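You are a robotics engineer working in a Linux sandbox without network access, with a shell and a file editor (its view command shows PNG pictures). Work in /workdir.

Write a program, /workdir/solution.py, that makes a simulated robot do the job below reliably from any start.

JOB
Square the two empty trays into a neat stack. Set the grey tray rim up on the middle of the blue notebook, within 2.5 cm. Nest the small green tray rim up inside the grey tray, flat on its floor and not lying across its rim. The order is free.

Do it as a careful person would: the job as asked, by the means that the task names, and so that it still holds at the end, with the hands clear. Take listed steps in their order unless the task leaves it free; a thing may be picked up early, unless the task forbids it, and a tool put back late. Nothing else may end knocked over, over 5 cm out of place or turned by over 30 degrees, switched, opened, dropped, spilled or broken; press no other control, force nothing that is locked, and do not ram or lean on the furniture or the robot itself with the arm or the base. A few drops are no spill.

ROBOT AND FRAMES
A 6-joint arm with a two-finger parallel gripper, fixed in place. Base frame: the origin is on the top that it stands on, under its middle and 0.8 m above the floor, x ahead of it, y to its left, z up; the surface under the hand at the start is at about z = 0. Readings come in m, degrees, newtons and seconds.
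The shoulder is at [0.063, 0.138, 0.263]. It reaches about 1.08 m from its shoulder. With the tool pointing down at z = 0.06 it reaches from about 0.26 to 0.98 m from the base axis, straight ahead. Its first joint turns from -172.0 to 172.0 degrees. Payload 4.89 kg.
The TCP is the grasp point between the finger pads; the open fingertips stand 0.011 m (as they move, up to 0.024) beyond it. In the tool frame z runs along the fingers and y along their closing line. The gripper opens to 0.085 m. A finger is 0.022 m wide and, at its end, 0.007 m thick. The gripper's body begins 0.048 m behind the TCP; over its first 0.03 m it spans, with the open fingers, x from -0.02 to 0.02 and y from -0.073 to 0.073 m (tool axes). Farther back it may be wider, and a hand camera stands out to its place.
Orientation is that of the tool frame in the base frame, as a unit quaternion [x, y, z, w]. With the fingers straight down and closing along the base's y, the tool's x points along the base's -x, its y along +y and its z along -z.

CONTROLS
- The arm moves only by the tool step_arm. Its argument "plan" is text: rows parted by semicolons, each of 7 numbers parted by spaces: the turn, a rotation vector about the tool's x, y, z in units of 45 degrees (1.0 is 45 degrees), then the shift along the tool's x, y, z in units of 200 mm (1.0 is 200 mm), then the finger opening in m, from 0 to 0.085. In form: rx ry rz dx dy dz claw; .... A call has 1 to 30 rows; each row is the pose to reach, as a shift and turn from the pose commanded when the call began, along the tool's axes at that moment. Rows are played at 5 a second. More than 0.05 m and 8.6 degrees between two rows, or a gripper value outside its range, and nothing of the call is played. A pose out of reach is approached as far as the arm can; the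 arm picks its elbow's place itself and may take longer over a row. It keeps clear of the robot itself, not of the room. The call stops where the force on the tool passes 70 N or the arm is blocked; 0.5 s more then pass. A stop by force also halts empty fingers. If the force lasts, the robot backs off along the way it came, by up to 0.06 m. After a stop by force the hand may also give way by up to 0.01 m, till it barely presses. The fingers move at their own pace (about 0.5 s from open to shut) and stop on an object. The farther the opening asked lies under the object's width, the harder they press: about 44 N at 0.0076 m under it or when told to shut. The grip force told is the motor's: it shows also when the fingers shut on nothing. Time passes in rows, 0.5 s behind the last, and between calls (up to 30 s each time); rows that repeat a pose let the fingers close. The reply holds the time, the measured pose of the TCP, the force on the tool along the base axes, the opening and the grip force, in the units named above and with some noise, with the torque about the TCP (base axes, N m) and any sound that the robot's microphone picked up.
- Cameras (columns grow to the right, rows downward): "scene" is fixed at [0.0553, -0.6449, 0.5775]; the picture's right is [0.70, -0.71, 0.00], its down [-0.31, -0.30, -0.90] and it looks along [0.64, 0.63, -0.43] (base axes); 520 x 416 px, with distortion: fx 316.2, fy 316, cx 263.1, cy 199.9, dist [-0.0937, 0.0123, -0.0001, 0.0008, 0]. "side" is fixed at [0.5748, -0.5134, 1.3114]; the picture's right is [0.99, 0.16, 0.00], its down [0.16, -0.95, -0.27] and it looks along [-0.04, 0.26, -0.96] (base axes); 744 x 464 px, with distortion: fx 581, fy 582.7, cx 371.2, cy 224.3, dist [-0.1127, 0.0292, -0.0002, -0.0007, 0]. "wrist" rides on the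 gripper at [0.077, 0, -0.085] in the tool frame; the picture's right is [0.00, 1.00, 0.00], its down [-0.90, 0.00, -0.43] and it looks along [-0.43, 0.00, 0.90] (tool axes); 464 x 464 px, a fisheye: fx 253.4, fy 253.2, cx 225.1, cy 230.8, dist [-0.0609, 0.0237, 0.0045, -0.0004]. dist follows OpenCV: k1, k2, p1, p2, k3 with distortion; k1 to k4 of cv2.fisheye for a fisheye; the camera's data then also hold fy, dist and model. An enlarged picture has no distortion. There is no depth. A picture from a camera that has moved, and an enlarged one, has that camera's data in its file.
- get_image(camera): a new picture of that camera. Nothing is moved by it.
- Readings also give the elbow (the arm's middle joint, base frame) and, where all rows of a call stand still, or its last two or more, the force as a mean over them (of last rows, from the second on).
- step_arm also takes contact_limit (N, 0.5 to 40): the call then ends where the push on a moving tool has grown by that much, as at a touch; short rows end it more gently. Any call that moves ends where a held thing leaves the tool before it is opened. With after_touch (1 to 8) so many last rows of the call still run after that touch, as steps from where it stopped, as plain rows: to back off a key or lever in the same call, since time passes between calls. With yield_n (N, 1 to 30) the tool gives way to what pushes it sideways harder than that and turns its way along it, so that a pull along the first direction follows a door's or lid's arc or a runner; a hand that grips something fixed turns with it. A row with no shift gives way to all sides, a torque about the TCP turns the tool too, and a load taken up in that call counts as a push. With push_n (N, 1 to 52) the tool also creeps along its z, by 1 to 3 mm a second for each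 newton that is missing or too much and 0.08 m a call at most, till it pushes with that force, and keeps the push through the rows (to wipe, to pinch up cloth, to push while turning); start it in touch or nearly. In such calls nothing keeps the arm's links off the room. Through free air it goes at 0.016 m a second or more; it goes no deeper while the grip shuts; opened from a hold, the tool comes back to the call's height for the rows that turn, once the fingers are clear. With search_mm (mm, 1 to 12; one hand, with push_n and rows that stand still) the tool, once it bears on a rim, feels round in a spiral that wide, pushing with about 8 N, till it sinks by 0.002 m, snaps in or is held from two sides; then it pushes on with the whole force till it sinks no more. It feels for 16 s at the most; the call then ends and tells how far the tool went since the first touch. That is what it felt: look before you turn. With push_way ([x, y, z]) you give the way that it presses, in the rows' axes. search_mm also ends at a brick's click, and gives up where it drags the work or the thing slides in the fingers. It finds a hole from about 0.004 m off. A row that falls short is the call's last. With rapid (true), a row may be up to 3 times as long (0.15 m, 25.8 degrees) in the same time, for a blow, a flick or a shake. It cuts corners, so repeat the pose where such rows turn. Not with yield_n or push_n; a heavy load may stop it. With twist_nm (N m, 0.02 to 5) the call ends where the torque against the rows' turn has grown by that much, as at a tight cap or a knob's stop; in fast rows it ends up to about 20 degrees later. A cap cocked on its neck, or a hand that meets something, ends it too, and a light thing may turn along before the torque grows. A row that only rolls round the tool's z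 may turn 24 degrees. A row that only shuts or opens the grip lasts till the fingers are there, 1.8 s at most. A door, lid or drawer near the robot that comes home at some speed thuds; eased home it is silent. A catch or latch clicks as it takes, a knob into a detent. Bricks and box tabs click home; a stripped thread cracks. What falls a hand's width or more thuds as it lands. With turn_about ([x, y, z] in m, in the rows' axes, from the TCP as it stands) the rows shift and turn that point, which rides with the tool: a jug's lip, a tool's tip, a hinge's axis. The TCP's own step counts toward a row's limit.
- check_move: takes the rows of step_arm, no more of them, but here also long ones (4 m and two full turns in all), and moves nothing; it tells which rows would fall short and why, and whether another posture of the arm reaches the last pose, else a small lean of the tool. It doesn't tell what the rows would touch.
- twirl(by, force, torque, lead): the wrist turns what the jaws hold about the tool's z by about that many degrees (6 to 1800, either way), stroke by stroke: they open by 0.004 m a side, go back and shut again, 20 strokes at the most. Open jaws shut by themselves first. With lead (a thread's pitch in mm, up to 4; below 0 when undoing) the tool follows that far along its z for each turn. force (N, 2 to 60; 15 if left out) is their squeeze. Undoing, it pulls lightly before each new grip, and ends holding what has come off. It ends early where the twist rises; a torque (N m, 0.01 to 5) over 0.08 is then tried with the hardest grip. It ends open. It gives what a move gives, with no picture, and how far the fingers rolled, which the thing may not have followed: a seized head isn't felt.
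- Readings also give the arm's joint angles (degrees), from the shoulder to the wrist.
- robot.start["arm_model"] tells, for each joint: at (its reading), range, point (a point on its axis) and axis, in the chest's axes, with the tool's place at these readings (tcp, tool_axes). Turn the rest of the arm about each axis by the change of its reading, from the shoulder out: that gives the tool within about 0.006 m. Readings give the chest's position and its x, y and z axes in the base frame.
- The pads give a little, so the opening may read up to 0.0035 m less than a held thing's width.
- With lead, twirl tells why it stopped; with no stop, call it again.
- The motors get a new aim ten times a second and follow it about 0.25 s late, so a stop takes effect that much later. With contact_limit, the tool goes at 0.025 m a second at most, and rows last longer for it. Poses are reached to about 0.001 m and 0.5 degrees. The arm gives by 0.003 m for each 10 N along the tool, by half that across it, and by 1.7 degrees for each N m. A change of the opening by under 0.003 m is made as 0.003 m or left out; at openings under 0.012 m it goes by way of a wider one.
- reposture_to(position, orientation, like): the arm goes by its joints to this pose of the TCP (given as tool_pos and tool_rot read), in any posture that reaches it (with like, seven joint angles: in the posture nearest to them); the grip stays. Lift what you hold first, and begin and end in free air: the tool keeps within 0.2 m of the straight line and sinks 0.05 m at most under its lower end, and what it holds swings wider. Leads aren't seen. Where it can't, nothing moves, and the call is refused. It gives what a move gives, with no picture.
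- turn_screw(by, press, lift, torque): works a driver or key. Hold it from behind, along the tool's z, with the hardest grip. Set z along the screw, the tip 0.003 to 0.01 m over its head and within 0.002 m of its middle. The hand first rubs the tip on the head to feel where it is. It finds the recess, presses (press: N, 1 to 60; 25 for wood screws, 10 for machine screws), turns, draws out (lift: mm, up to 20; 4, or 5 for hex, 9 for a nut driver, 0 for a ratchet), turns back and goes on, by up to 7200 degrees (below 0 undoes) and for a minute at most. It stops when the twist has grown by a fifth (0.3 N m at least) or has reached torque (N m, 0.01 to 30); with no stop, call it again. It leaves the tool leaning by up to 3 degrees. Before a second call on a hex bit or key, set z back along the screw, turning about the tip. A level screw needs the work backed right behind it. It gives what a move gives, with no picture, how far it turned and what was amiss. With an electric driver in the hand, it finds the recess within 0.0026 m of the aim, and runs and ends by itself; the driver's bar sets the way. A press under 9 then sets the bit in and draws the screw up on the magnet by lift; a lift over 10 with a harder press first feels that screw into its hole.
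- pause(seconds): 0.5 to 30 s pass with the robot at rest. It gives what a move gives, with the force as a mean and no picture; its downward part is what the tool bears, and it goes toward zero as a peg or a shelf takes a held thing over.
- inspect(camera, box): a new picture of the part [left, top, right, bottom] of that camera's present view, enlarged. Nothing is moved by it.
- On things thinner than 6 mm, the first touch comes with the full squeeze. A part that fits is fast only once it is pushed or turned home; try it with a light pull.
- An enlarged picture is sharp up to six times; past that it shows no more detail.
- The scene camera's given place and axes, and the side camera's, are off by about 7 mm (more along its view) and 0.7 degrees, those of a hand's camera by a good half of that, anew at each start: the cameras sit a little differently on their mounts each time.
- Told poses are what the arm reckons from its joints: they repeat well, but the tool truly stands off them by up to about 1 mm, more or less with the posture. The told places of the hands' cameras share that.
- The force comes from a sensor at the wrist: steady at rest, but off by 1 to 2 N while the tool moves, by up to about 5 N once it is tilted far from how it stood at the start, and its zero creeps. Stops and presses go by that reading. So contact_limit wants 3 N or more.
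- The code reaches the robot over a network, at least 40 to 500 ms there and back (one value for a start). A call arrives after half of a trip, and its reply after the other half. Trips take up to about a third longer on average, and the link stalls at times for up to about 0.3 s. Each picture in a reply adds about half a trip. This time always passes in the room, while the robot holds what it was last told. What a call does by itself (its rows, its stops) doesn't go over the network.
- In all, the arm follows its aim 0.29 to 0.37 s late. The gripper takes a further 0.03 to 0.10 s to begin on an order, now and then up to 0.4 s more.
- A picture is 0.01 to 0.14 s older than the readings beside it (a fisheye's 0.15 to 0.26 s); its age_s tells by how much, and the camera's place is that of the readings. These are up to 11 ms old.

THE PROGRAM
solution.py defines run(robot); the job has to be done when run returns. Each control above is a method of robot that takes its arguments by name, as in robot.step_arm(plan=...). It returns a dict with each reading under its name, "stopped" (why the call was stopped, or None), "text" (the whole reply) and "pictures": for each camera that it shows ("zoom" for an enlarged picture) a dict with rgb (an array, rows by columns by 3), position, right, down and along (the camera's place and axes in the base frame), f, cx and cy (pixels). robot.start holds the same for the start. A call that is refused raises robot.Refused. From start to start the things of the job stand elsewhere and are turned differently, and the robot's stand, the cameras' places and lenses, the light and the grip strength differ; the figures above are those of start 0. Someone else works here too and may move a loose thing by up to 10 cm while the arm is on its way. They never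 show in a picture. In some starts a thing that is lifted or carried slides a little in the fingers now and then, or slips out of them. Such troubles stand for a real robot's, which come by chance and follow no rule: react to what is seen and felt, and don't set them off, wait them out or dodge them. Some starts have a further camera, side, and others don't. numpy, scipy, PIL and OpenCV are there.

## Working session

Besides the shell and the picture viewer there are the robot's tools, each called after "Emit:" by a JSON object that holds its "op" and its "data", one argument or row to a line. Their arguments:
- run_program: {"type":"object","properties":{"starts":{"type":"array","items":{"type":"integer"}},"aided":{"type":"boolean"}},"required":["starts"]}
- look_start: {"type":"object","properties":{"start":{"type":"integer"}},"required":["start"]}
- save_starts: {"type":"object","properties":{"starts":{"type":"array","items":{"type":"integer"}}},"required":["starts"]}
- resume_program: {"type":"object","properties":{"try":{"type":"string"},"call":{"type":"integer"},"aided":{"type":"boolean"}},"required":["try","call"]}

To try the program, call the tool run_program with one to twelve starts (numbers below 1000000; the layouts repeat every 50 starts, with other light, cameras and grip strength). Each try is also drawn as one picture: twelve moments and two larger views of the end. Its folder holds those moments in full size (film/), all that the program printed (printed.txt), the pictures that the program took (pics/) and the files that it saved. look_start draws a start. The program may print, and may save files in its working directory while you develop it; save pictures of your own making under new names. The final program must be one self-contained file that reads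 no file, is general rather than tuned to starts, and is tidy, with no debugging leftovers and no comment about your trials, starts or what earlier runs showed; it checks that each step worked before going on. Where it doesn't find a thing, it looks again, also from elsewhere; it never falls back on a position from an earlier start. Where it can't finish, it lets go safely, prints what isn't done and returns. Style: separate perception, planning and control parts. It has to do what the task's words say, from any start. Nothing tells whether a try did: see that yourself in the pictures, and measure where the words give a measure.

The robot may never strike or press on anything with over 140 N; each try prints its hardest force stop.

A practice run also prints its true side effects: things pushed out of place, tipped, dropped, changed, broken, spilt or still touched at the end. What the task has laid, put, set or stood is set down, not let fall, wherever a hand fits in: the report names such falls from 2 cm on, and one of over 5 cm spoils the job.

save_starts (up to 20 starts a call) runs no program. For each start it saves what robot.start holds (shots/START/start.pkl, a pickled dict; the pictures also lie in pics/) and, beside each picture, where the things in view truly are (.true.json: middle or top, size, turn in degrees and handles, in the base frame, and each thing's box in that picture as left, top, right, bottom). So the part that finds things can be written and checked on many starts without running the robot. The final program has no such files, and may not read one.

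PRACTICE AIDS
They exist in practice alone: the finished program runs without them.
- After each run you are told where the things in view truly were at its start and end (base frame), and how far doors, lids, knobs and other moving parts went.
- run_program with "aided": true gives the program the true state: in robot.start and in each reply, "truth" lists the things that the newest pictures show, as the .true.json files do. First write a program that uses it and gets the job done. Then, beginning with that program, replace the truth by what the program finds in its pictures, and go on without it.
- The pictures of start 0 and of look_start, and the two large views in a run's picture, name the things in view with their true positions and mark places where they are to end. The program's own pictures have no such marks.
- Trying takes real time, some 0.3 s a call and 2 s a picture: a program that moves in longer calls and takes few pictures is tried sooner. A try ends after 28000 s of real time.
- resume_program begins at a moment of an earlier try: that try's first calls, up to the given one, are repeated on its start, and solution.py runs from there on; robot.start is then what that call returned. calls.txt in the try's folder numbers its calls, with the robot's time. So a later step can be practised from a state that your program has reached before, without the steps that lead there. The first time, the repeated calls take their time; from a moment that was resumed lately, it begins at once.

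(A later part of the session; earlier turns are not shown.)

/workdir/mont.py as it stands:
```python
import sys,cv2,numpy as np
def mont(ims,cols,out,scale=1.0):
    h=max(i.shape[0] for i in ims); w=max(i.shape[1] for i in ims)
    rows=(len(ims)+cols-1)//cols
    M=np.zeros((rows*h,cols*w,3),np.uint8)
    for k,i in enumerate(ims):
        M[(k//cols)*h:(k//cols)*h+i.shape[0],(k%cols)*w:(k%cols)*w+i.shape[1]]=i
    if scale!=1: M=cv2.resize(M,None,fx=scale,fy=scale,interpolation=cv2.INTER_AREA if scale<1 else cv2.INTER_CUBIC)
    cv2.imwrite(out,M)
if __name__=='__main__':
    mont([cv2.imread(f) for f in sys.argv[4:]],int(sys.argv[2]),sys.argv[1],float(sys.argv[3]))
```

View /workdir/view/scenes.png

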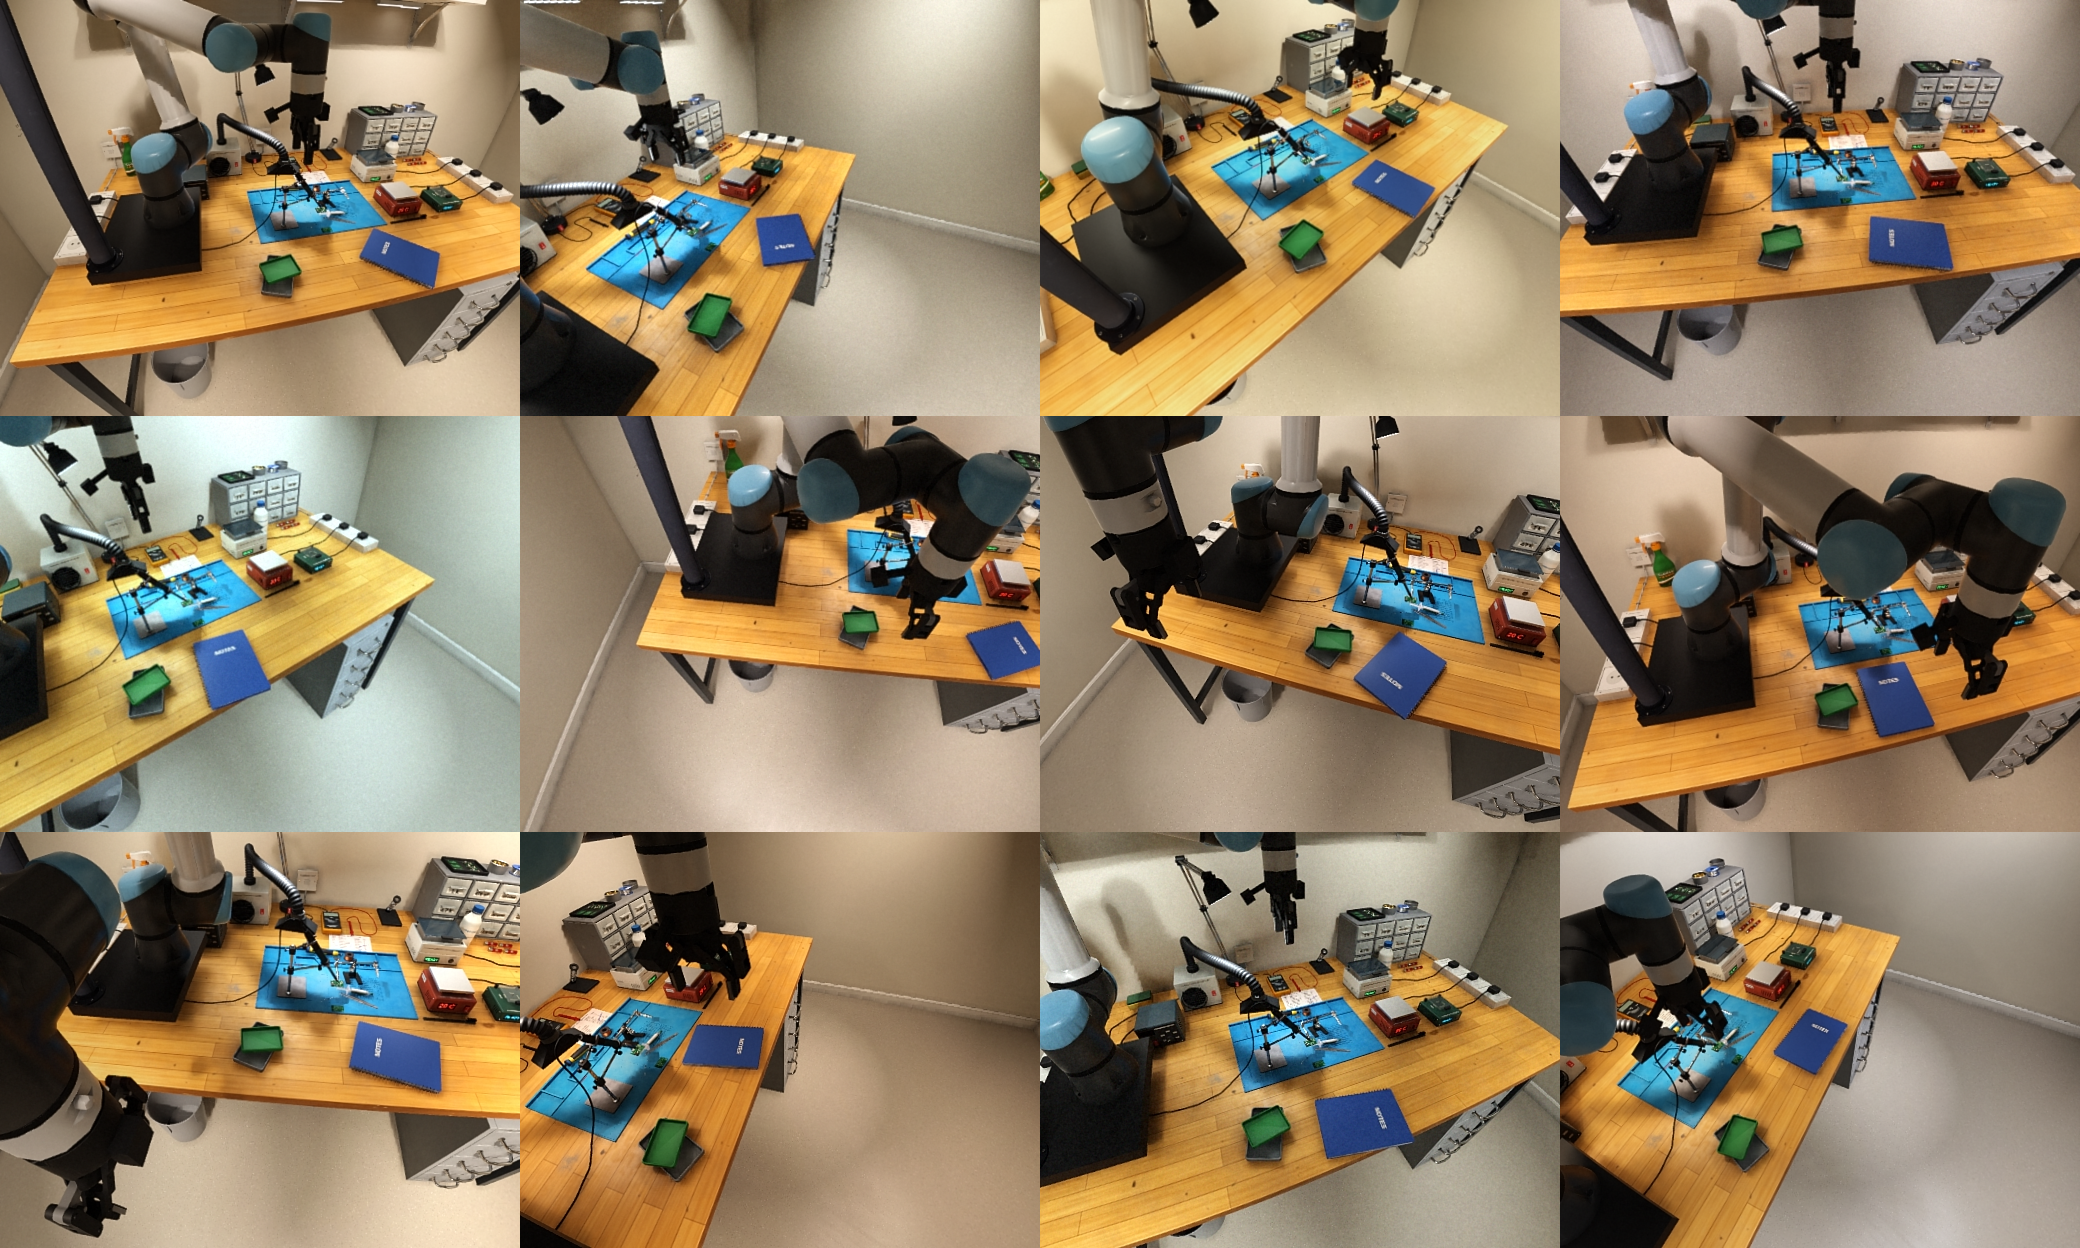

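View /workdir/view/wrists.png

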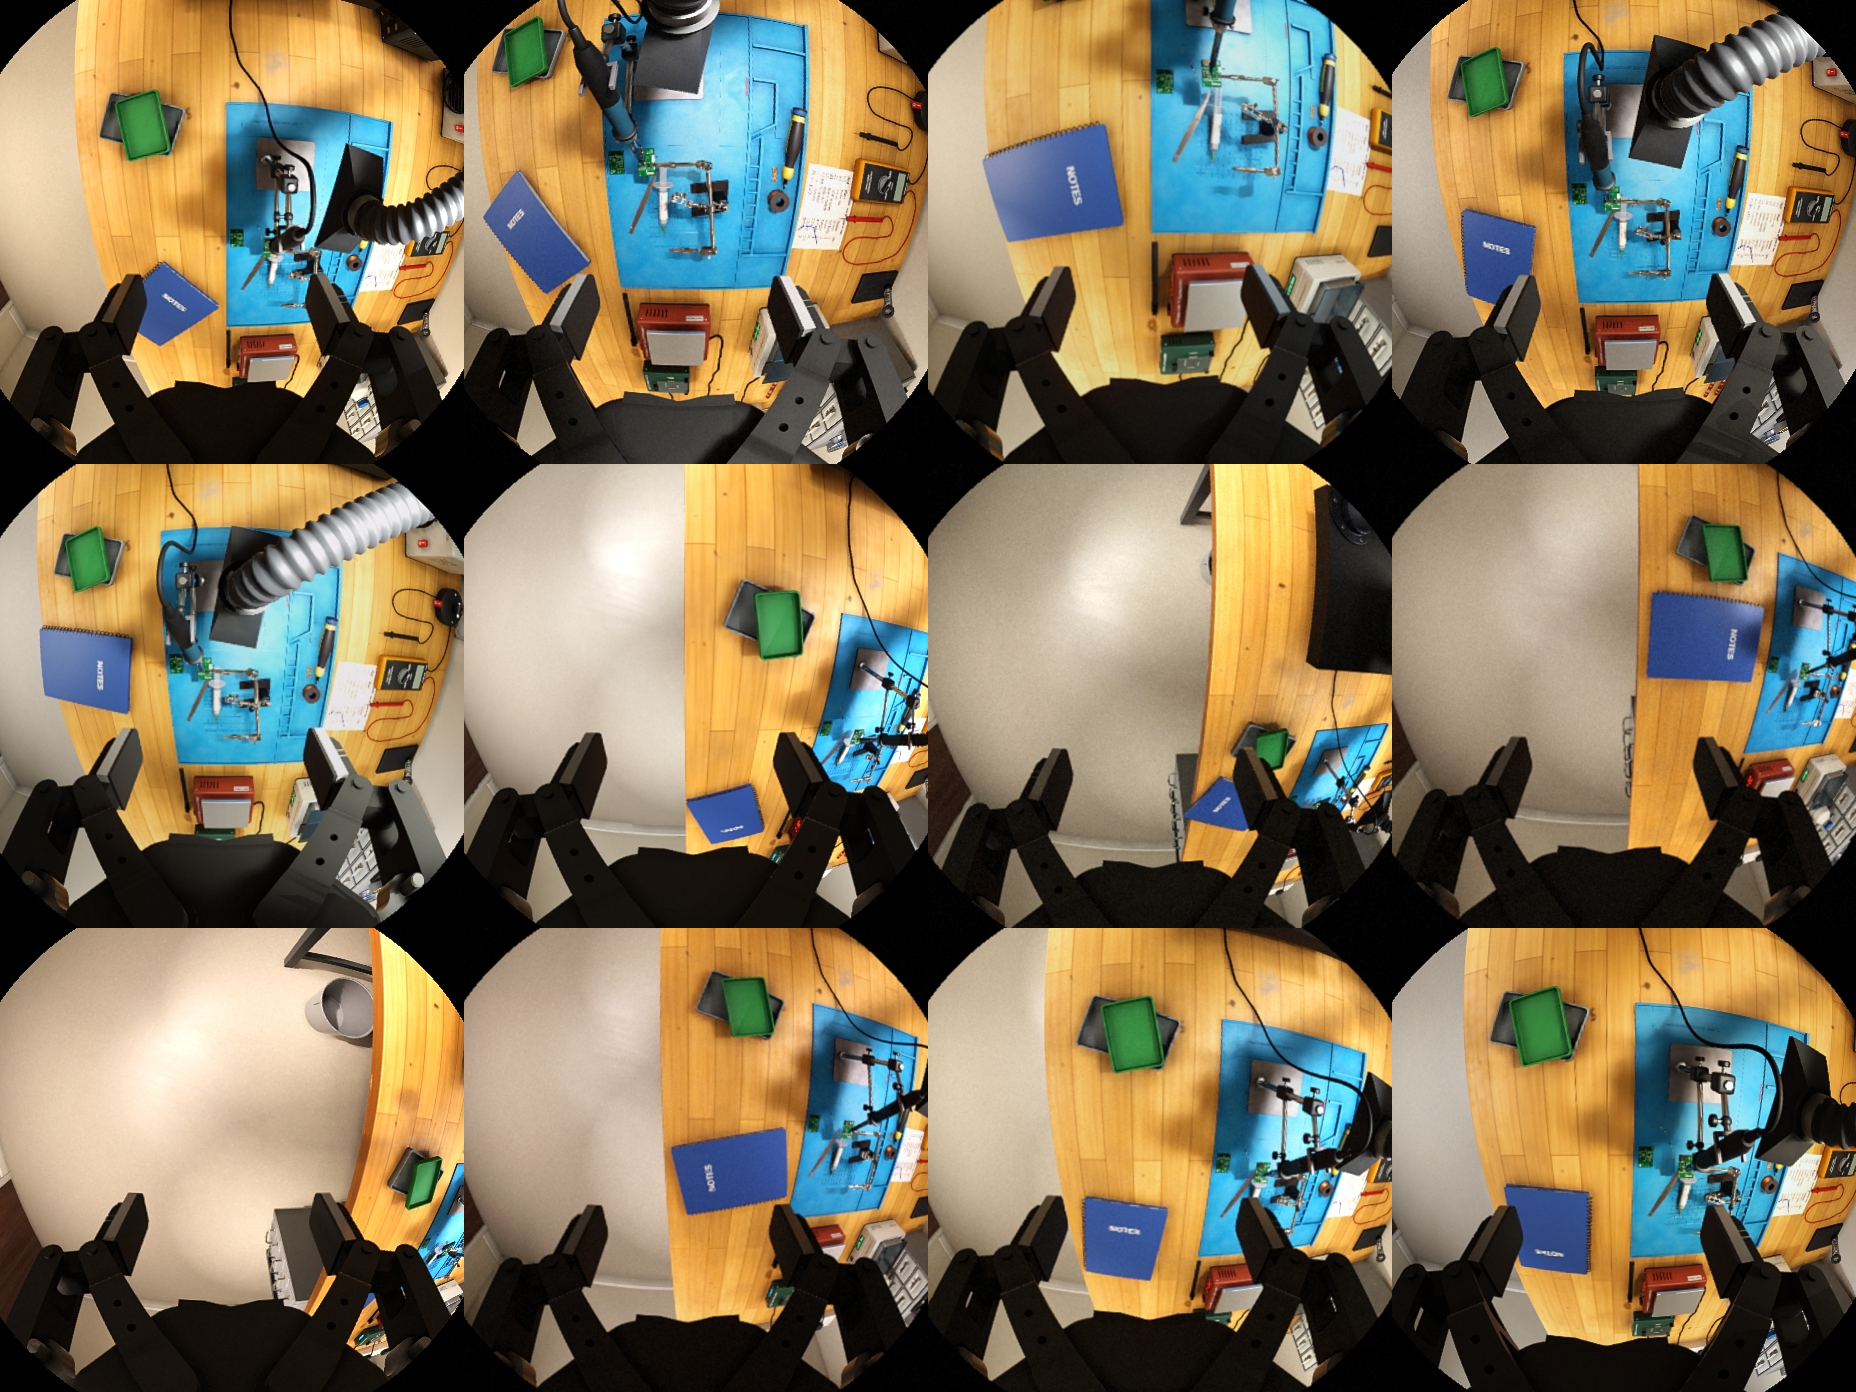

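View /workdir/view/sides.png

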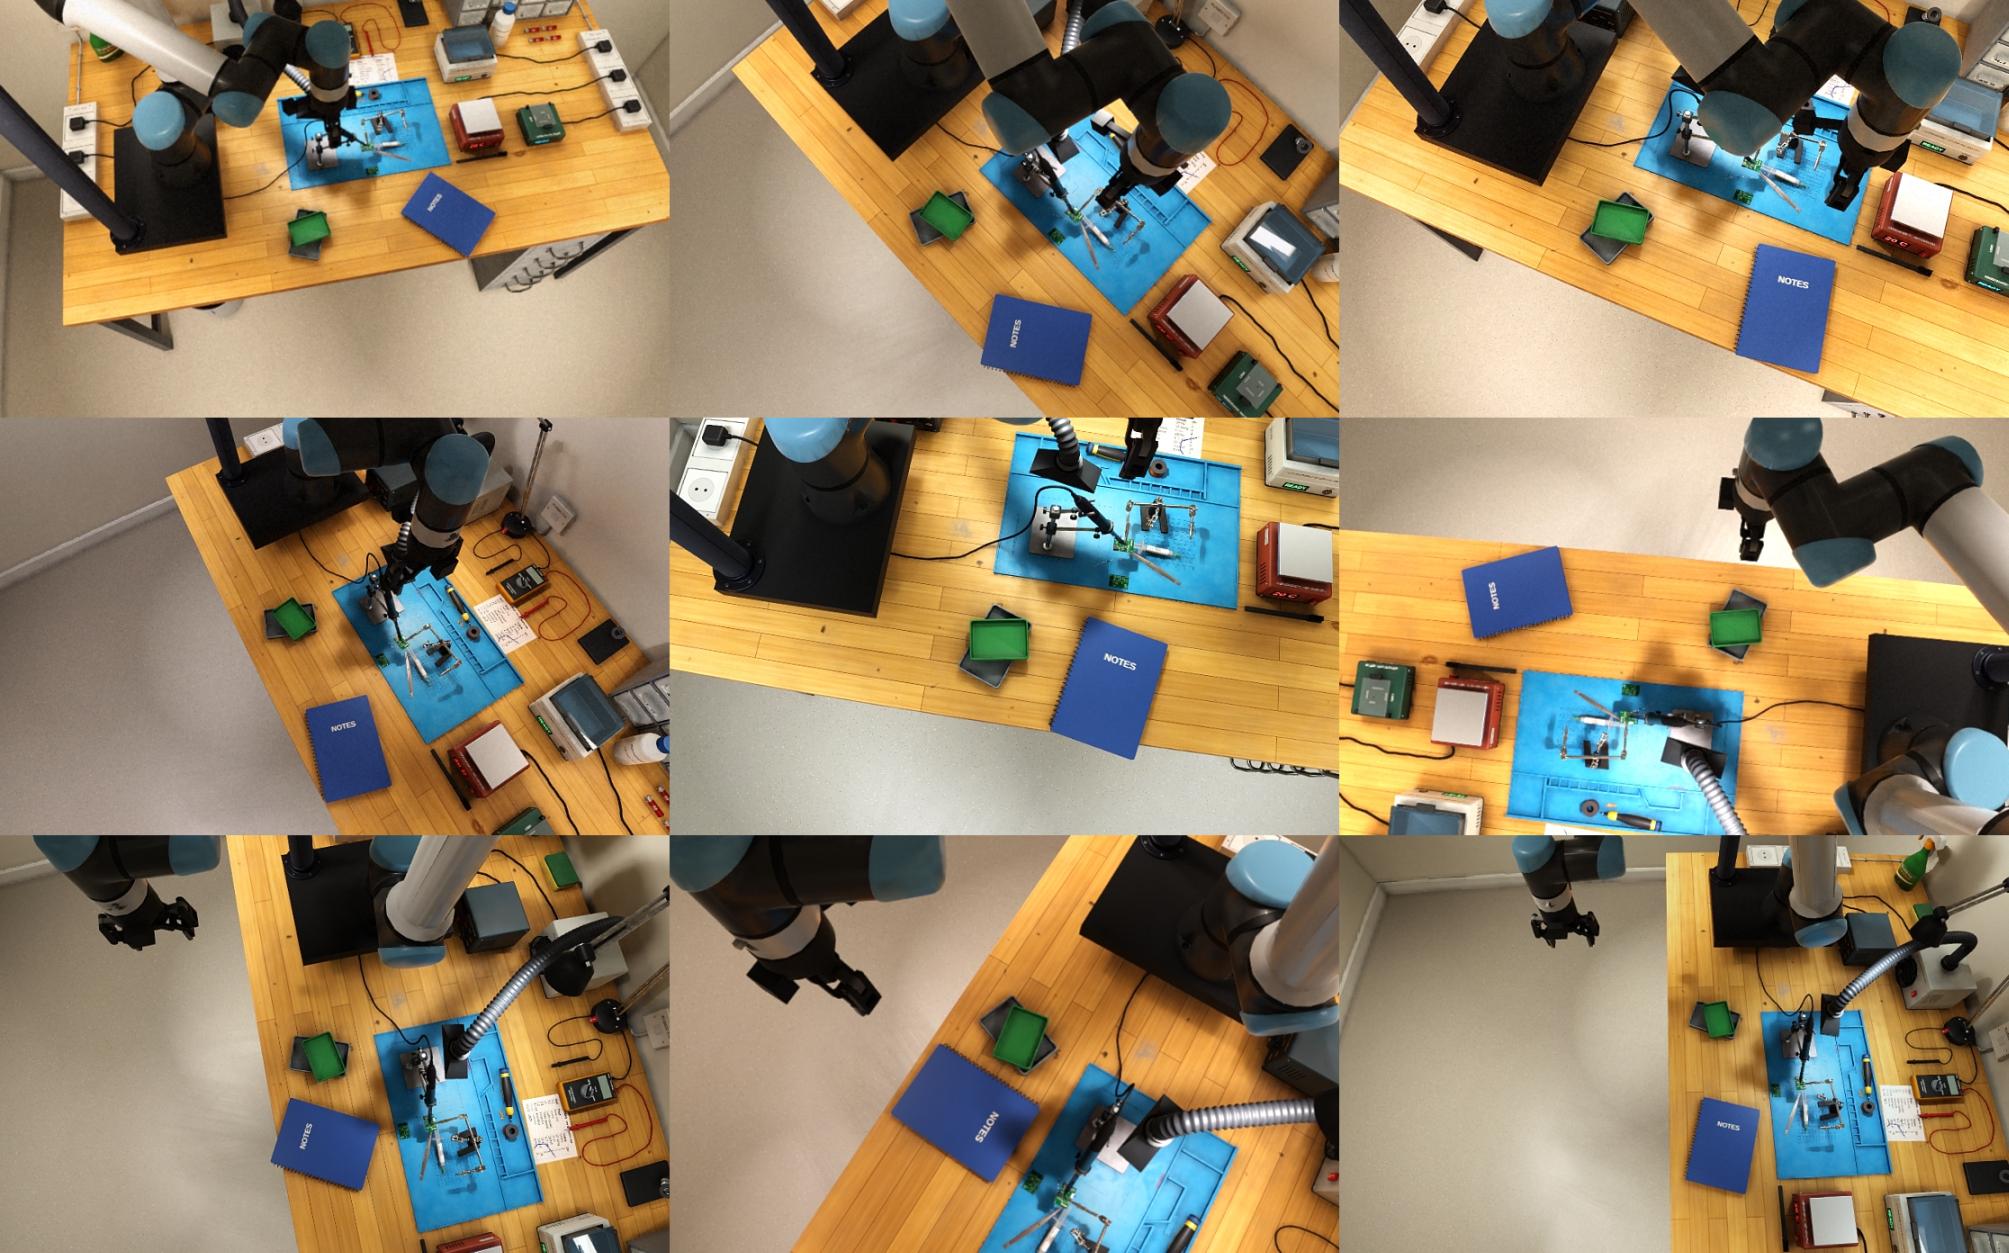

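```bash
cd /workdir; cat > solution.py <<'E'
import numpy as np, pickle
from scipy.spatial.transform import Rotation as Rot

def down(yaw):
    return Rot.from_euler('z', yaw, degrees=True) * Rot.from_quat([0, 1, 0, 0])

class Arm:
    def __init__(s, robot):
        s.r = robot; s.last = robot.start; s.w = 0.085
        s.p = np.array(s.last['tool_pos']); s.R = Rot.from_quat(s.last['tool_rot'])
    def go(s, p, R=None, w=None, step=0.04, **kw):
        p = np.array(p, float); R = s.R if R is None else R
        w = s.w if w is None else w
        d = s.R.inv().apply(p - s.p); rv = (s.R.inv() * R).as_rotvec(degrees=True)
        n = int(max(1, np.ceil(np.linalg.norm(d) / step), np.ceil(np.linalg.norm(rv) / 8)))
        rows = ['%.5f %.5f %.5f %.5f %.5f %.5f %.4f' % (*(rv * k / n / 45), *(d * k / n / 0.2), w) for k in range(1, n + 1)]
        s.last = s.r.step_arm(plan=';'.join(rows), **kw)
        s.p, s.R, s.w = p, R, w
        if s.last['stopped']:
            s.p = np.array(s.last['tool_pos']); s.R = Rot.from_quat(s.last['tool_rot'])
        print('goal', p.round(4), list(s.last.get('pictures', {})), '\n', s.last['text'])
        return s.last

def run(robot):
    a = Arm(robot)
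    T = {t['name']: t for t in robot.start['truth']}
    g = np.array(T['green pass tray']['centre'])
    log = []
    a.go([*a.p[:2], 0.40])
    a.go([g[0] + 0.02, g[1], 0.40])
    for z, yaw in [(0.2, 0), (0.1, 0), (0.06, 10), (0.06, -80), (0.06, 100)]:
        a.go([g[0], g[1], z], down(yaw))
        r = robot.get_image(camera='wrist'); log.append(r)
        print(r['text'], r.keys())
    r = robot.inspect(camera='wrist', box=[132, 100, 332, 300]); log.append(r)
    print(r['text'], {k: v for k, v in r['pictures']['zoom'].items() if k != 'rgb'})
    r = robot.inspect(camera='scene', box=[200, 270, 290, 345]); log.append(r)
    print(r['text'], {k: v for k, v in r['pictures']['zoom'].items() if k != 'rgb'})
    r = robot.check_move(plan='0 0 0 2 2 0 0.05;0 0 0 0 0 0 0.05;0 0 2 0 0 0 0.05;0 0 4 0 0 0 0.05')
    print(r)
    pickle.dump(log, open('log.pkl', 'wb'))
E
```

```text
(no output)
```

Emit:
{"op": "run_program", "data": {
  "starts": [0],
  "aided": true
}}

```text
start 0: the program ran to its end; ended at 17 s after 15 calls; force stops 0; side effects: none; picture: runs/003_start0/film.png
truly, at the start (base frame, m): grey cell tray middle [0.4, -0.22, 0.008], turned 70.0 degrees; notebook middle [0.806, -0.235, 0.007], turned 75.0 degrees; green pass tray middle [0.405, -0.211, 0.023], turned 10.0 degrees; soldering iron middle [0.541, -0.023, 0.139], turned 94.0 degrees; helping hands bar middle [0.652, 0.056, 0.067], turned to 0.0 degrees (shut 0.0, open 35.0); extractor arm middle [0.364, 0.226, 0.257], turned to 0.0 degrees (shut 0.0, open 40.0); alligator clip middle [0.599, 0.021, 0.055], turned to -0.0 degrees (shut 0.0, open 90.0); alligator clip lever middle [0.599, 0.007, 0.058], turned to -0.2 degrees (shut -3.0, open 22.0); alligator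 clip lever middle [0.712, 0.026, 0.063], turned to -0.1 degrees (shut 0.0, open 22.0); alligator clip middle [0.712, 0.034, 0.06], turned to 0.0 degrees (shut 0.0, open 90.0); prototype circuit board middle [0.596, -0.017, 0.051], turned 2.0 degrees; helping hands stand middle [0.658, 0.065, 0.033], turned 0.0 degrees; screwdriver middle [0.576, 0.185, 0.013], turned 0.0 degrees; copper wire spool middle [0.656, 0.169, 0.012], turned 0.0 degrees; used solder braid middle [0.618, 0.161, 0.004], turned 0.0 degrees; silicone work mat middle [0.6, 0.059, 0.006], turned 0.0 degrees
truly, at the end (base frame, m): grey cell tray middle [0.4, -0.22, 0.008], turned 70.0 degrees; notebook middle [0.806, -0.235, 0.007], turned 75.0 degrees; green pass tray middle [0.405, -0.211, 0.023], turned 10.0 degrees; iron rest middle [0.498, 0.007, 0.099], turned 0.0 degrees; iron cord middle [0.264, -0.014, 0.051]; soldering iron middle [0.541, -0.023, 0.139], turned 94.0 degrees; bare circuit board middle [0.603, -0.069, 0.004], turned -180.0 degrees; prototype circuit board middle [0.596, -0.017, 0.051], turned 2.0 degrees; alligator clip lever middle [0.599, 0.007, 0.058], turned to -0.2 degrees (shut -3.0, open 22.0); syringe plunger middle [0.622, 0.001, 0.017], slid to 0.0 (shut 0.0, open 0.027); tweezers arm middle [0.666, -0.031, 0.007], turned to -0.0 degrees (shut 0.0, open 2.0); tweezers middle [0.665, -0.033, 0.004], turned 0.0 degrees; solder paste syringe middle [0.678, 0.0, 0.015], turned 0.0 degrees; silicone work mat middle [0.6, 0.059, 0.006], turned 0.0 degrees; helping hands bar middle [0.652, 0.056, 0.067], turned to 0.0 degrees (shut 0.0, open 35.0); helping hands stand middle [0.658, 0.065, 0.033], turned 0.0 degrees
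truly, parts that move: helping hands bar turns from 0 (shut) to 35 (open) degrees: 0 at the start, 0 to 0 on the way, 0 at the end; extractor arm turns from 0 (shut) to 40 (open) degrees: 0 at the start, 0 to 0 on the way, 0 at the end; alligator clip turns from 0 (shut) to 90 (open) degrees: -0 at the start, -0 to -0 on the way, -0 at the end; alligator clip lever turns from -3 (shut) to 22 (open) degrees: -0.2 at the start, -0.2 to -0.2 on the way, -0.2 at the end; alligator clip lever turns from 0 (shut) to 22 (open) degrees: -0.1 at the start, -0.1 to -0.1 on the way, -0.1 at the end; alligator clip turns from 0 (shut) to 90 (open) degrees: 0 at the start, 0 to 0 on the way, 0 at the end; alligator clip lever turns from -3 (shut) to 22 (open) degrees: -0.2 at the start, -0.2 to -0.2 on the way, -0.2 at the end; alligator clip turns from 0 (shut) to 90 (open) degrees: -0 at the start, -0 to -0 on the way, -0 at the end
.016]}, {'name': 'notebook', 'centre': [0.806, -0.235, 0.007], 'size': [0.155, 0.21, 0.013], 'yaw': 75.0, 'tilt': 0, 'foot_top_z': [0.0, 0.013]}, {'name': 'green pass tray', 'centre': [0.405, -0.211, 0.023], 'size': [0.1, 0.07, 0.014], 'yaw': 10.0, 'tilt': 0, 'foot_top_z': [0.016, 0.03]}, {'name': 'iron rest', 'centre': [0.498, 0.007, 0.099], 'size': [0.132, 0.096, 0.191], 'yaw': 0.0, 'tilt': 0, 'foot_top_z': [0.003, 0.194]}, {'name': 'iron cord', 'centre': [0.264, -0.014, 0.051], 'corners': [[0.115, 0.174, 0.022], [0.086, -0.03, 0.002], [0.483, -0.028, 0.225], [0.483, -0.028, 0.225]], 'top_z': 0.241}, {'name': 'soldering iron', 'centre': [0.541, -0.023, 0.139], 'size': [0.024, 0.024, 0.208], 'yaw': 94.0, 'tilt': 34, 'foot_top_z': [0.047, 0.232]}, {'name': 'bare circuit board', 'centre': [0.603, -0.069, 0.004], 'size': [0.035, 0.023, 0.001], 'yaw': -180.0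, 'tilt': 0, 'foot_top_z': [0.003, 0.004]}, {'name': 'prototype circuit board', 'centre': [0.596, -0.017, 0.051], 'size': [0.035, 0.023, 0.004], 'yaw': 2.0, 'tilt': 10, 'foot_top_z': [0.047, 0.055]}, {'name': 'alligator clip lever', 'centre': [0.599, 0.007, 0.058], 'handles': [[0.599, 0.018, 0.063]], 'moves': 'turns', 'axis': [-1.0, -0.02, 0.01], 'pivot': [0.599, 0.009, 0.056], 'now': -0.2, 'shut_open': [-3.0, 22.0]}, {'name': 'syringe plunger', 'centre': [0.622, 0.001, 0.017], 'handles': [[0.604, 0.001, 0.019]], 'moves': 'slides', 'axis': [0.99, -0.03, -0.11], 'now': 0.0, 'shut_open': [0.0, 0.027]}, {'name': 'tweezers arm', 'centre': [0.666, -0.031, 0.007], 'handles': [[0.663, -0.029, 0.008]], 'moves': 'turns', 'axis': [-0.42, -0.91, 0.0], 'pivot': [0.706, -0.051, 0.004], 'now': -0.0, 'shut_open': [0.0, 2.0]}, {'name': 'tweezers', 'centre': [0.665, -0.033, 0.004], 'size': [0.106, 0.051, 0.002], 'yaw': 0.0, 'tilt': 0, 'foot_top_z': [0.003, 0.005]}, {'name': 'solder paste syringe', 'centre': [0.678, 0.0, 0.015], 'size': [0.09, 0.029, 0.025], 'yaw': 0.0, 'tilt': 1, 'foot_top_z': [0.003, 0.028]}, {'name': 'silicone work mat', 'centre': [0.6, 0.059, 0.006], 'size': [0.45, 0.293, 0.012], 'yaw': 0.0, 'tilt': 0, 'foot_top_z': [0.0, 0.012]}, {'name': 'helping hands bar', 'centre': [0.652, 0.056, 0.067], 'handles': [[0.675, 0.065, 0.065]], 'moves': 'turns', 'axis': [0.0, 0.0, 1.0], 'pivot': [0.65, 0.062, 0.065], 'now': 0.0, 'shut_open': [0.0, 35.0]}, {'name': 'helping hands stand', 'centre': [0.658, 0.065, 0.033], 'size': [0.057, 0.054, 0.059], 'yaw': 0.0, 'tilt': 0, 'foot_top_z': [0.003, 0.062]}], 'pictures': {}}
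```

```bash
cd /workdir; ls -R runs | head -80; cat runs/003_start0/calls.txt | cut -c1-200; cut -c1-330 runs/003_start0/printed.txt | head -150
```

```text
runs:
003_start0

runs/003_start0:
calls.txt
film
film.png
log.pkl
pics
printed.txt
solution.py

runs/003_start0/film:
00_0s.png
01_0s.png
02_6s.png
03_6s.png
04_6s.png
05_11s.png
06_11s.png
07_17s.png
08_17s.png
09_17s.png
10_17s.png
11_17s.png

runs/003_start0/pics:
000_scene.json
000_scene.png
000_side.json
000_side.png
000_wrist.json
000_wrist.png
005_wrist.json
005_wrist.png
007_wrist.json
007_wrist.png
009_wrist.json
009_wrist.png
012_wrist.json
012_wrist.png
015_wrist.json
015_wrist.png
016_zoom.json
016_zoom.png
017_zoom.json
017_zoom.png
1 1.2 s step_arm
2 3.9 s step_arm
3 5.7 s step_arm
4 6.0 s get_image
5 7.2 s step_arm
6 7.3 s get_image
7 8.4 s step_arm
8 8.4 s get_image
9 11.5 s step_arm
10 11.5 s get_image
11 16.8 s step_arm
12 16.8 s get_image
13 16.9 s inspect
14 17.0 s inspect
15 17.1 s check_move
goal [0.6006 0.1203 0.4   ] [] 
 clock: 1.2
tool_pos: [0.6004, 0.1208, 0.4]
tool_rot: [0.0, 1.0, -0.001, 0.0]
wrist_force: [-0.1, 0.2, -0.4]
moment: [-0.02, -0.03, -0.01]
width: 0.0851
grasp_force: 0.0
joint angles: [-1.4, 6.4, 0.0, 89.9, 96.3, 90.1, -1.4]
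elbow: [0.1079, 0.006, 0.6849]
joints allow a turn about the tool's z of: [170.0, -170.0]
chest position: [0.0001, 0.0, 0.2629]
chest axes: [[1.0, 0.0, 0.0], [0.0, 1.0, 0.0], [0.0, 0.0, 1.0]]
goal [ 0.425 -0.211  0.4  ] [] 
 clock: 3.9
tool_pos: [0.4239, -0.2112, 0.4005]
tool_rot: [0.0, 1.0, 0.002, 0.0]
wrist_force: [-0.1, 0.0, 0.2]
moment: [-0.02, 0.01, 0.01]
width: 0.0851
grasp_force: 0.1
joint angles: [-48.8, -12.4, 0.0, 107.6, 95.0, 89.8, -48.8]
elbow: [0.0049, 0.0731, 0.6781]
joints allow a turn about the tool's z of: [220.0, -120.0]
chest position: [0.0001, 0.0, 0.2629]
chest axes: [[1.0, -0.0001, 0.0], [0.0001, 1.0, 0.0], [0.0, 0.0, 1.0]]
goal [ 0.405 -0.211  0.2  ] [] 
 clock: 5.7
tool_pos: [0.4053, -0.2108, 0.2003]
tool_rot: [0.0, 1.0, 0.0, -0.001]
wrist_force: [0.2, 0.0, 0.2]
moment: [0.01, 0.04, 0.01]
width: 0.0851
grasp_force: 0.1
joint angles: [-50.7, -3.2, 0.0, 131.9, 128.6, 90.1, -50.7]
elbow: [0.0501, 0.023, 0.6871]
joints allow a turn about the tool's z of: [220.0, -120.0]
chest position: [0.0001, 0.0, 0.2629]
chest axes: [[1.0, 0.0, 0.0], [0.0, 1.0, 0.0], [0.0, 0.0, 1.0]]
taken dict_keys(['stopped', 'text', 'taken', 'truth', 'pictures'])
goal [ 0.405 -0.211  0.1  ] [] 
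 clock: 7.2
tool_pos: [0.4051, -0.211, 0.0999]
tool_rot: [0.0, 1.0, 0.001, -0.002]
wrist_force: [0.2, 0.1, 0.3]
moment: [0.0, 0.03, 0.02]
width: 0.0851
grasp_force: 0.1
joint angles: [-50.7, 11.3, 0.0, 138.2, 149.3, 90.1, -50.7]
elbow: [0.118, -0.06, 0.6799]
joints allow a turn about the tool's z of: [220.0, -120.0]
chest position: [0.0001, 0.0, 0.2629]
chest axes: [[1.0, 0.0, 0.0], [0.0, 1.0, 0.0], [0.0, 0.0, 1.0]]
taken dict_keys(['stopped', 'text', 'taken', 'truth', 'pictures'])
goal [ 0.405 -0.211  0.06 ] [] 
 clock: 8.4
tool_pos: [0.4045, -0.2104, 0.0605]
tool_rot: [-0.087, 0.996, 0.001, -0.002]
wrist_force: [0.2, 0.4, 0.2]
moment: [-0.03, 0.02, 0.01]
width: 0.0851
grasp_force: 0.1
joint angles: [-50.7, 18.4, 0.0, 139.5, 157.7, 90.1, -60.8]
elbow: [0.151, -0.1, 0.666]
joints allow a turn about the tool's z of: [230.0, -110.0]
chest position: [0.0001, 0.0, 0.2629]
chest axes: [[1.0, 0.0, 0.0], [0.0, 1.0, 0.0], [0.0, 0.0, 1.0]]
taken dict_keys(['stopped', 'text', 'taken', 'truth', 'pictures'])
goal [ 0.405 -0.211  0.06 ] [] 
 clock: 11.5
tool_pos: [0.405, -0.211, 0.06]
tool_rot: [0.643, 0.766, 0.0, -0.001]
wrist_force: [-0.2, 0.1, 0.1]
moment: [0.0, -0.02, 0.01]
width: 0.0851
grasp_force: 0.0
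joint angles: [-50.8, 18.6, 0.0, 139.4, 157.8, 90.0, 29.3]
elbow: [0.151, -0.1, 0.666]
joints allow a turn about the tool's z of: [140.0, -200.0]
chest position: [0.0001, 0.0, 0.2629]
chest axes: [[1.0, 0.0, 0.0], [0.0, 1.0, 0.0], [0.0, 0.0, 1.0]]
taken dict_keys(['stopped', 'text', 'taken', 'truth', 'pictures'])
goal [ 0.405 -0.211  0.06 ] [] 
 clock: 16.8
tool_pos: [0.4051, -0.2109, 0.0596]
tool_rot: [0.765, -0.644, -0.001, 0.001]
wrist_force: [-0.1, 0.3, 0.1]
moment: [-0.02, 0.0, 0.01]
width: 0.0851
grasp_force: 0.0
joint angles: [-50.7, 18.7, 0.0, 139.4, 158.0, 90.2, -150.5]
elbow: [0.1521, -0.101, 0.6661]
joints allow a turn about the tool's z of: [320.0, -20.0]
chest position: [0.0001, 0.0, 0.2629]
chest axes: [[1.0, 0.0, 0.0], [0.0, 1.0, 0.0], [0.0, 0.0, 1.0]]
taken dict_keys(['stopped', 'text', 'taken', 'truth', 'pictures'])
1.92 times; it has an f, cx and cy of its own {'position': array([ 0.4188, -0.2864,  0.1439]), 'right': array([-0.9856, -0.1692,  0.003 ]), 'down': array([-0.1516,  0.8904,  0.4293]), 'along': array([-0.0753,  0.4226, -0.9031]), 'f': 487.0, 'cx': 213.3, 'cy': 311.0, 'age_s': 0.214}
5.33 times; it has an f, cx and cy of its own {'position': array([ 0.0553, -0.6449,  0.5775]), 'right': array([ 0.7025, -0.7117,  0.    ]), 'down': array([-0.3068, -0.3028, -0.9023]), 'along': array([ 0.6422,  0.6339, -0.4311]), 'f': 1684.5, 'cx': 359.3, 'cy': -375.7, 'age_s': 0.081}
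{'stopped': None, 'text': 'would fall short: row 1, 2 (row 1: joint 6 at its end (1 is at the shoulder); short by 0.367 m and 1.0 degrees; another posture of the arm reaches the last pose)', 'would fall short': 'row 1, 2 (row 1: joint 6 at its end (1 is at the shoulder); short by 0.367 m and 1.0 degrees; another posture of the a
```

View /workdir/runs/003_start0/film.png

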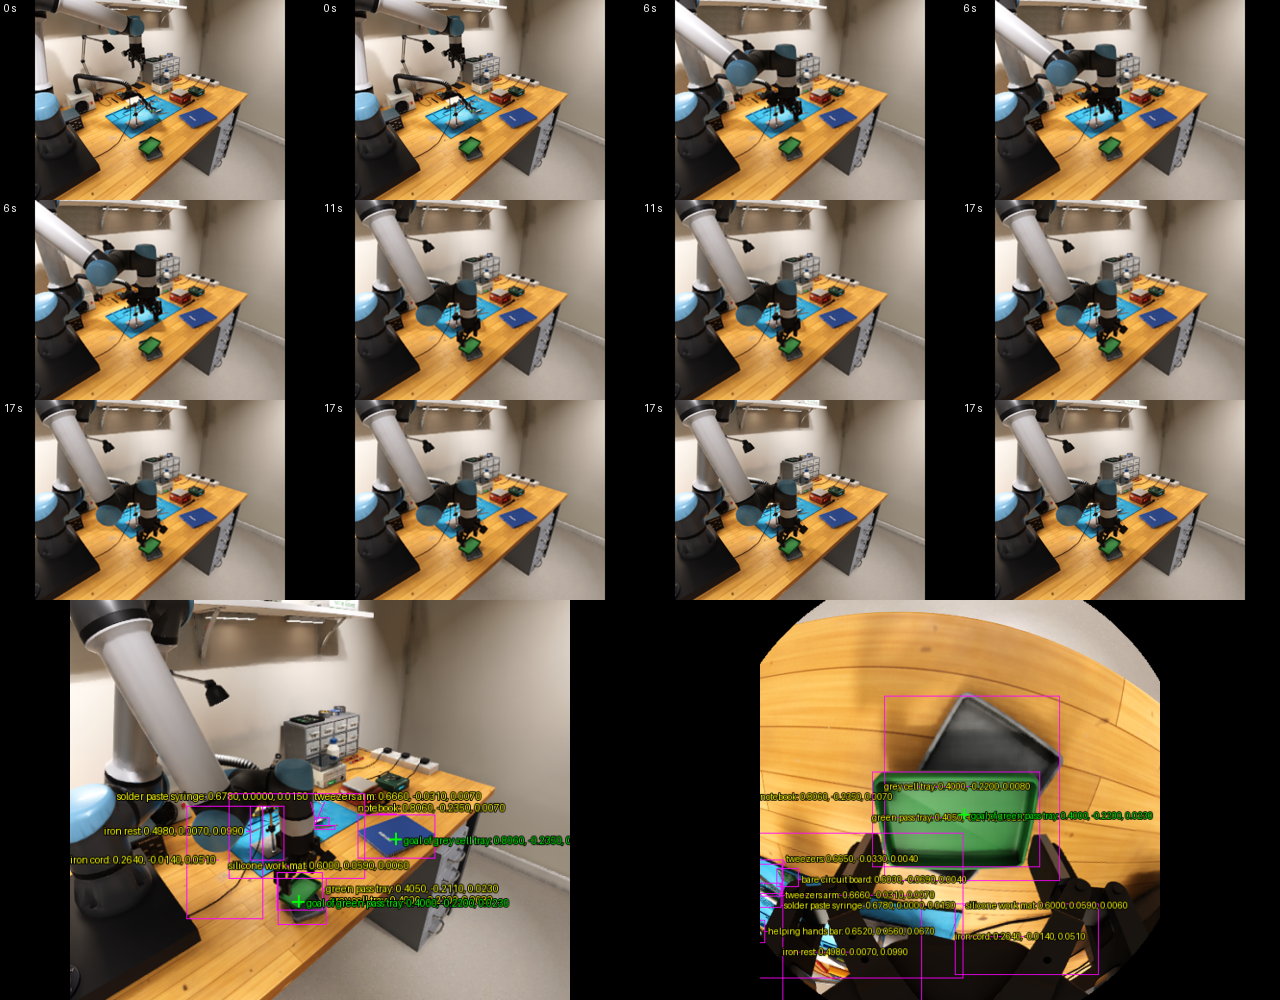

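```bash
cd /workdir; R=runs/003_start0/pics; python3 mont.py view/a.png 3 1.4 $R/005_wrist.png $R/007_wrist.png $R/009_wrist.png $R/012_wrist.png $R/015_wrist.png $R/016_zoom.png; python3 -c "
import cv2
for n in ('016','017'): print(cv2.imread('$R/%s_zoom.png'%n).shape)"; tail -3 runs/003_start0/printed.txt | cut -c1-900
```

```text
(464, 464, 3)
(417, 520, 3)
1.92 times; it has an f, cx and cy of its own {'position': array([ 0.4188, -0.2864,  0.1439]), 'right': array([-0.9856, -0.1692,  0.003 ]), 'down': array([-0.1516,  0.8904,  0.4293]), 'along': array([-0.0753,  0.4226, -0.9031]), 'f': 487.0, 'cx': 213.3, 'cy': 311.0, 'age_s': 0.214}
5.33 times; it has an f, cx and cy of its own {'position': array([ 0.0553, -0.6449,  0.5775]), 'right': array([ 0.7025, -0.7117,  0.    ]), 'down': array([-0.3068, -0.3028, -0.9023]), 'along': array([ 0.6422,  0.6339, -0.4311]), 'f': 1684.5, 'cx': 359.3, 'cy': -375.7, 'age_s': 0.081}
{'stopped': None, 'text': 'would fall short: row 1, 2 (row 1: joint 6 at its end (1 is at the shoulder); short by 0.367 m and 1.0 degrees; another posture of the arm reaches the last pose)', 'would fall short': 'row 1, 2 (row 1: joint 6 at its end (1 is at the shoulder); short by 0.367 m and 1.0 degrees; another posture of the arm reaches the last pose)', 'truth': [{'name': 'grey cell tray', 'centre': [0.4, -0.22, 0.008], 'size': [0.13, 0.08, 0.016], 'yaw': 70.0, 'tilt': 0, 'foot_top_z': [0.0, 0.016]}, {'name': 'notebook', 'centre': [0.806, -0.235, 0.007], 'size': [0.155, 0.21, 0.013], 'yaw': 75.0, 'tilt': 0, 'foot_top_z': [0.0, 0.013]}, {'name': 'green pass tray', 'centre': [0.405, -0.211, 0.023], 'size': [0.1, 0.07, 0.014], 'yaw': 10.0, 'tilt': 0, 'foot_top_z': [0.016, 0.03]}, {'name': 'iron rest', 'centre': [0.498, 0.007, 0.099], 'size': [0.132, 0.096,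 0.191], 'yaw': 0.0, 'tilt': 0, '
```

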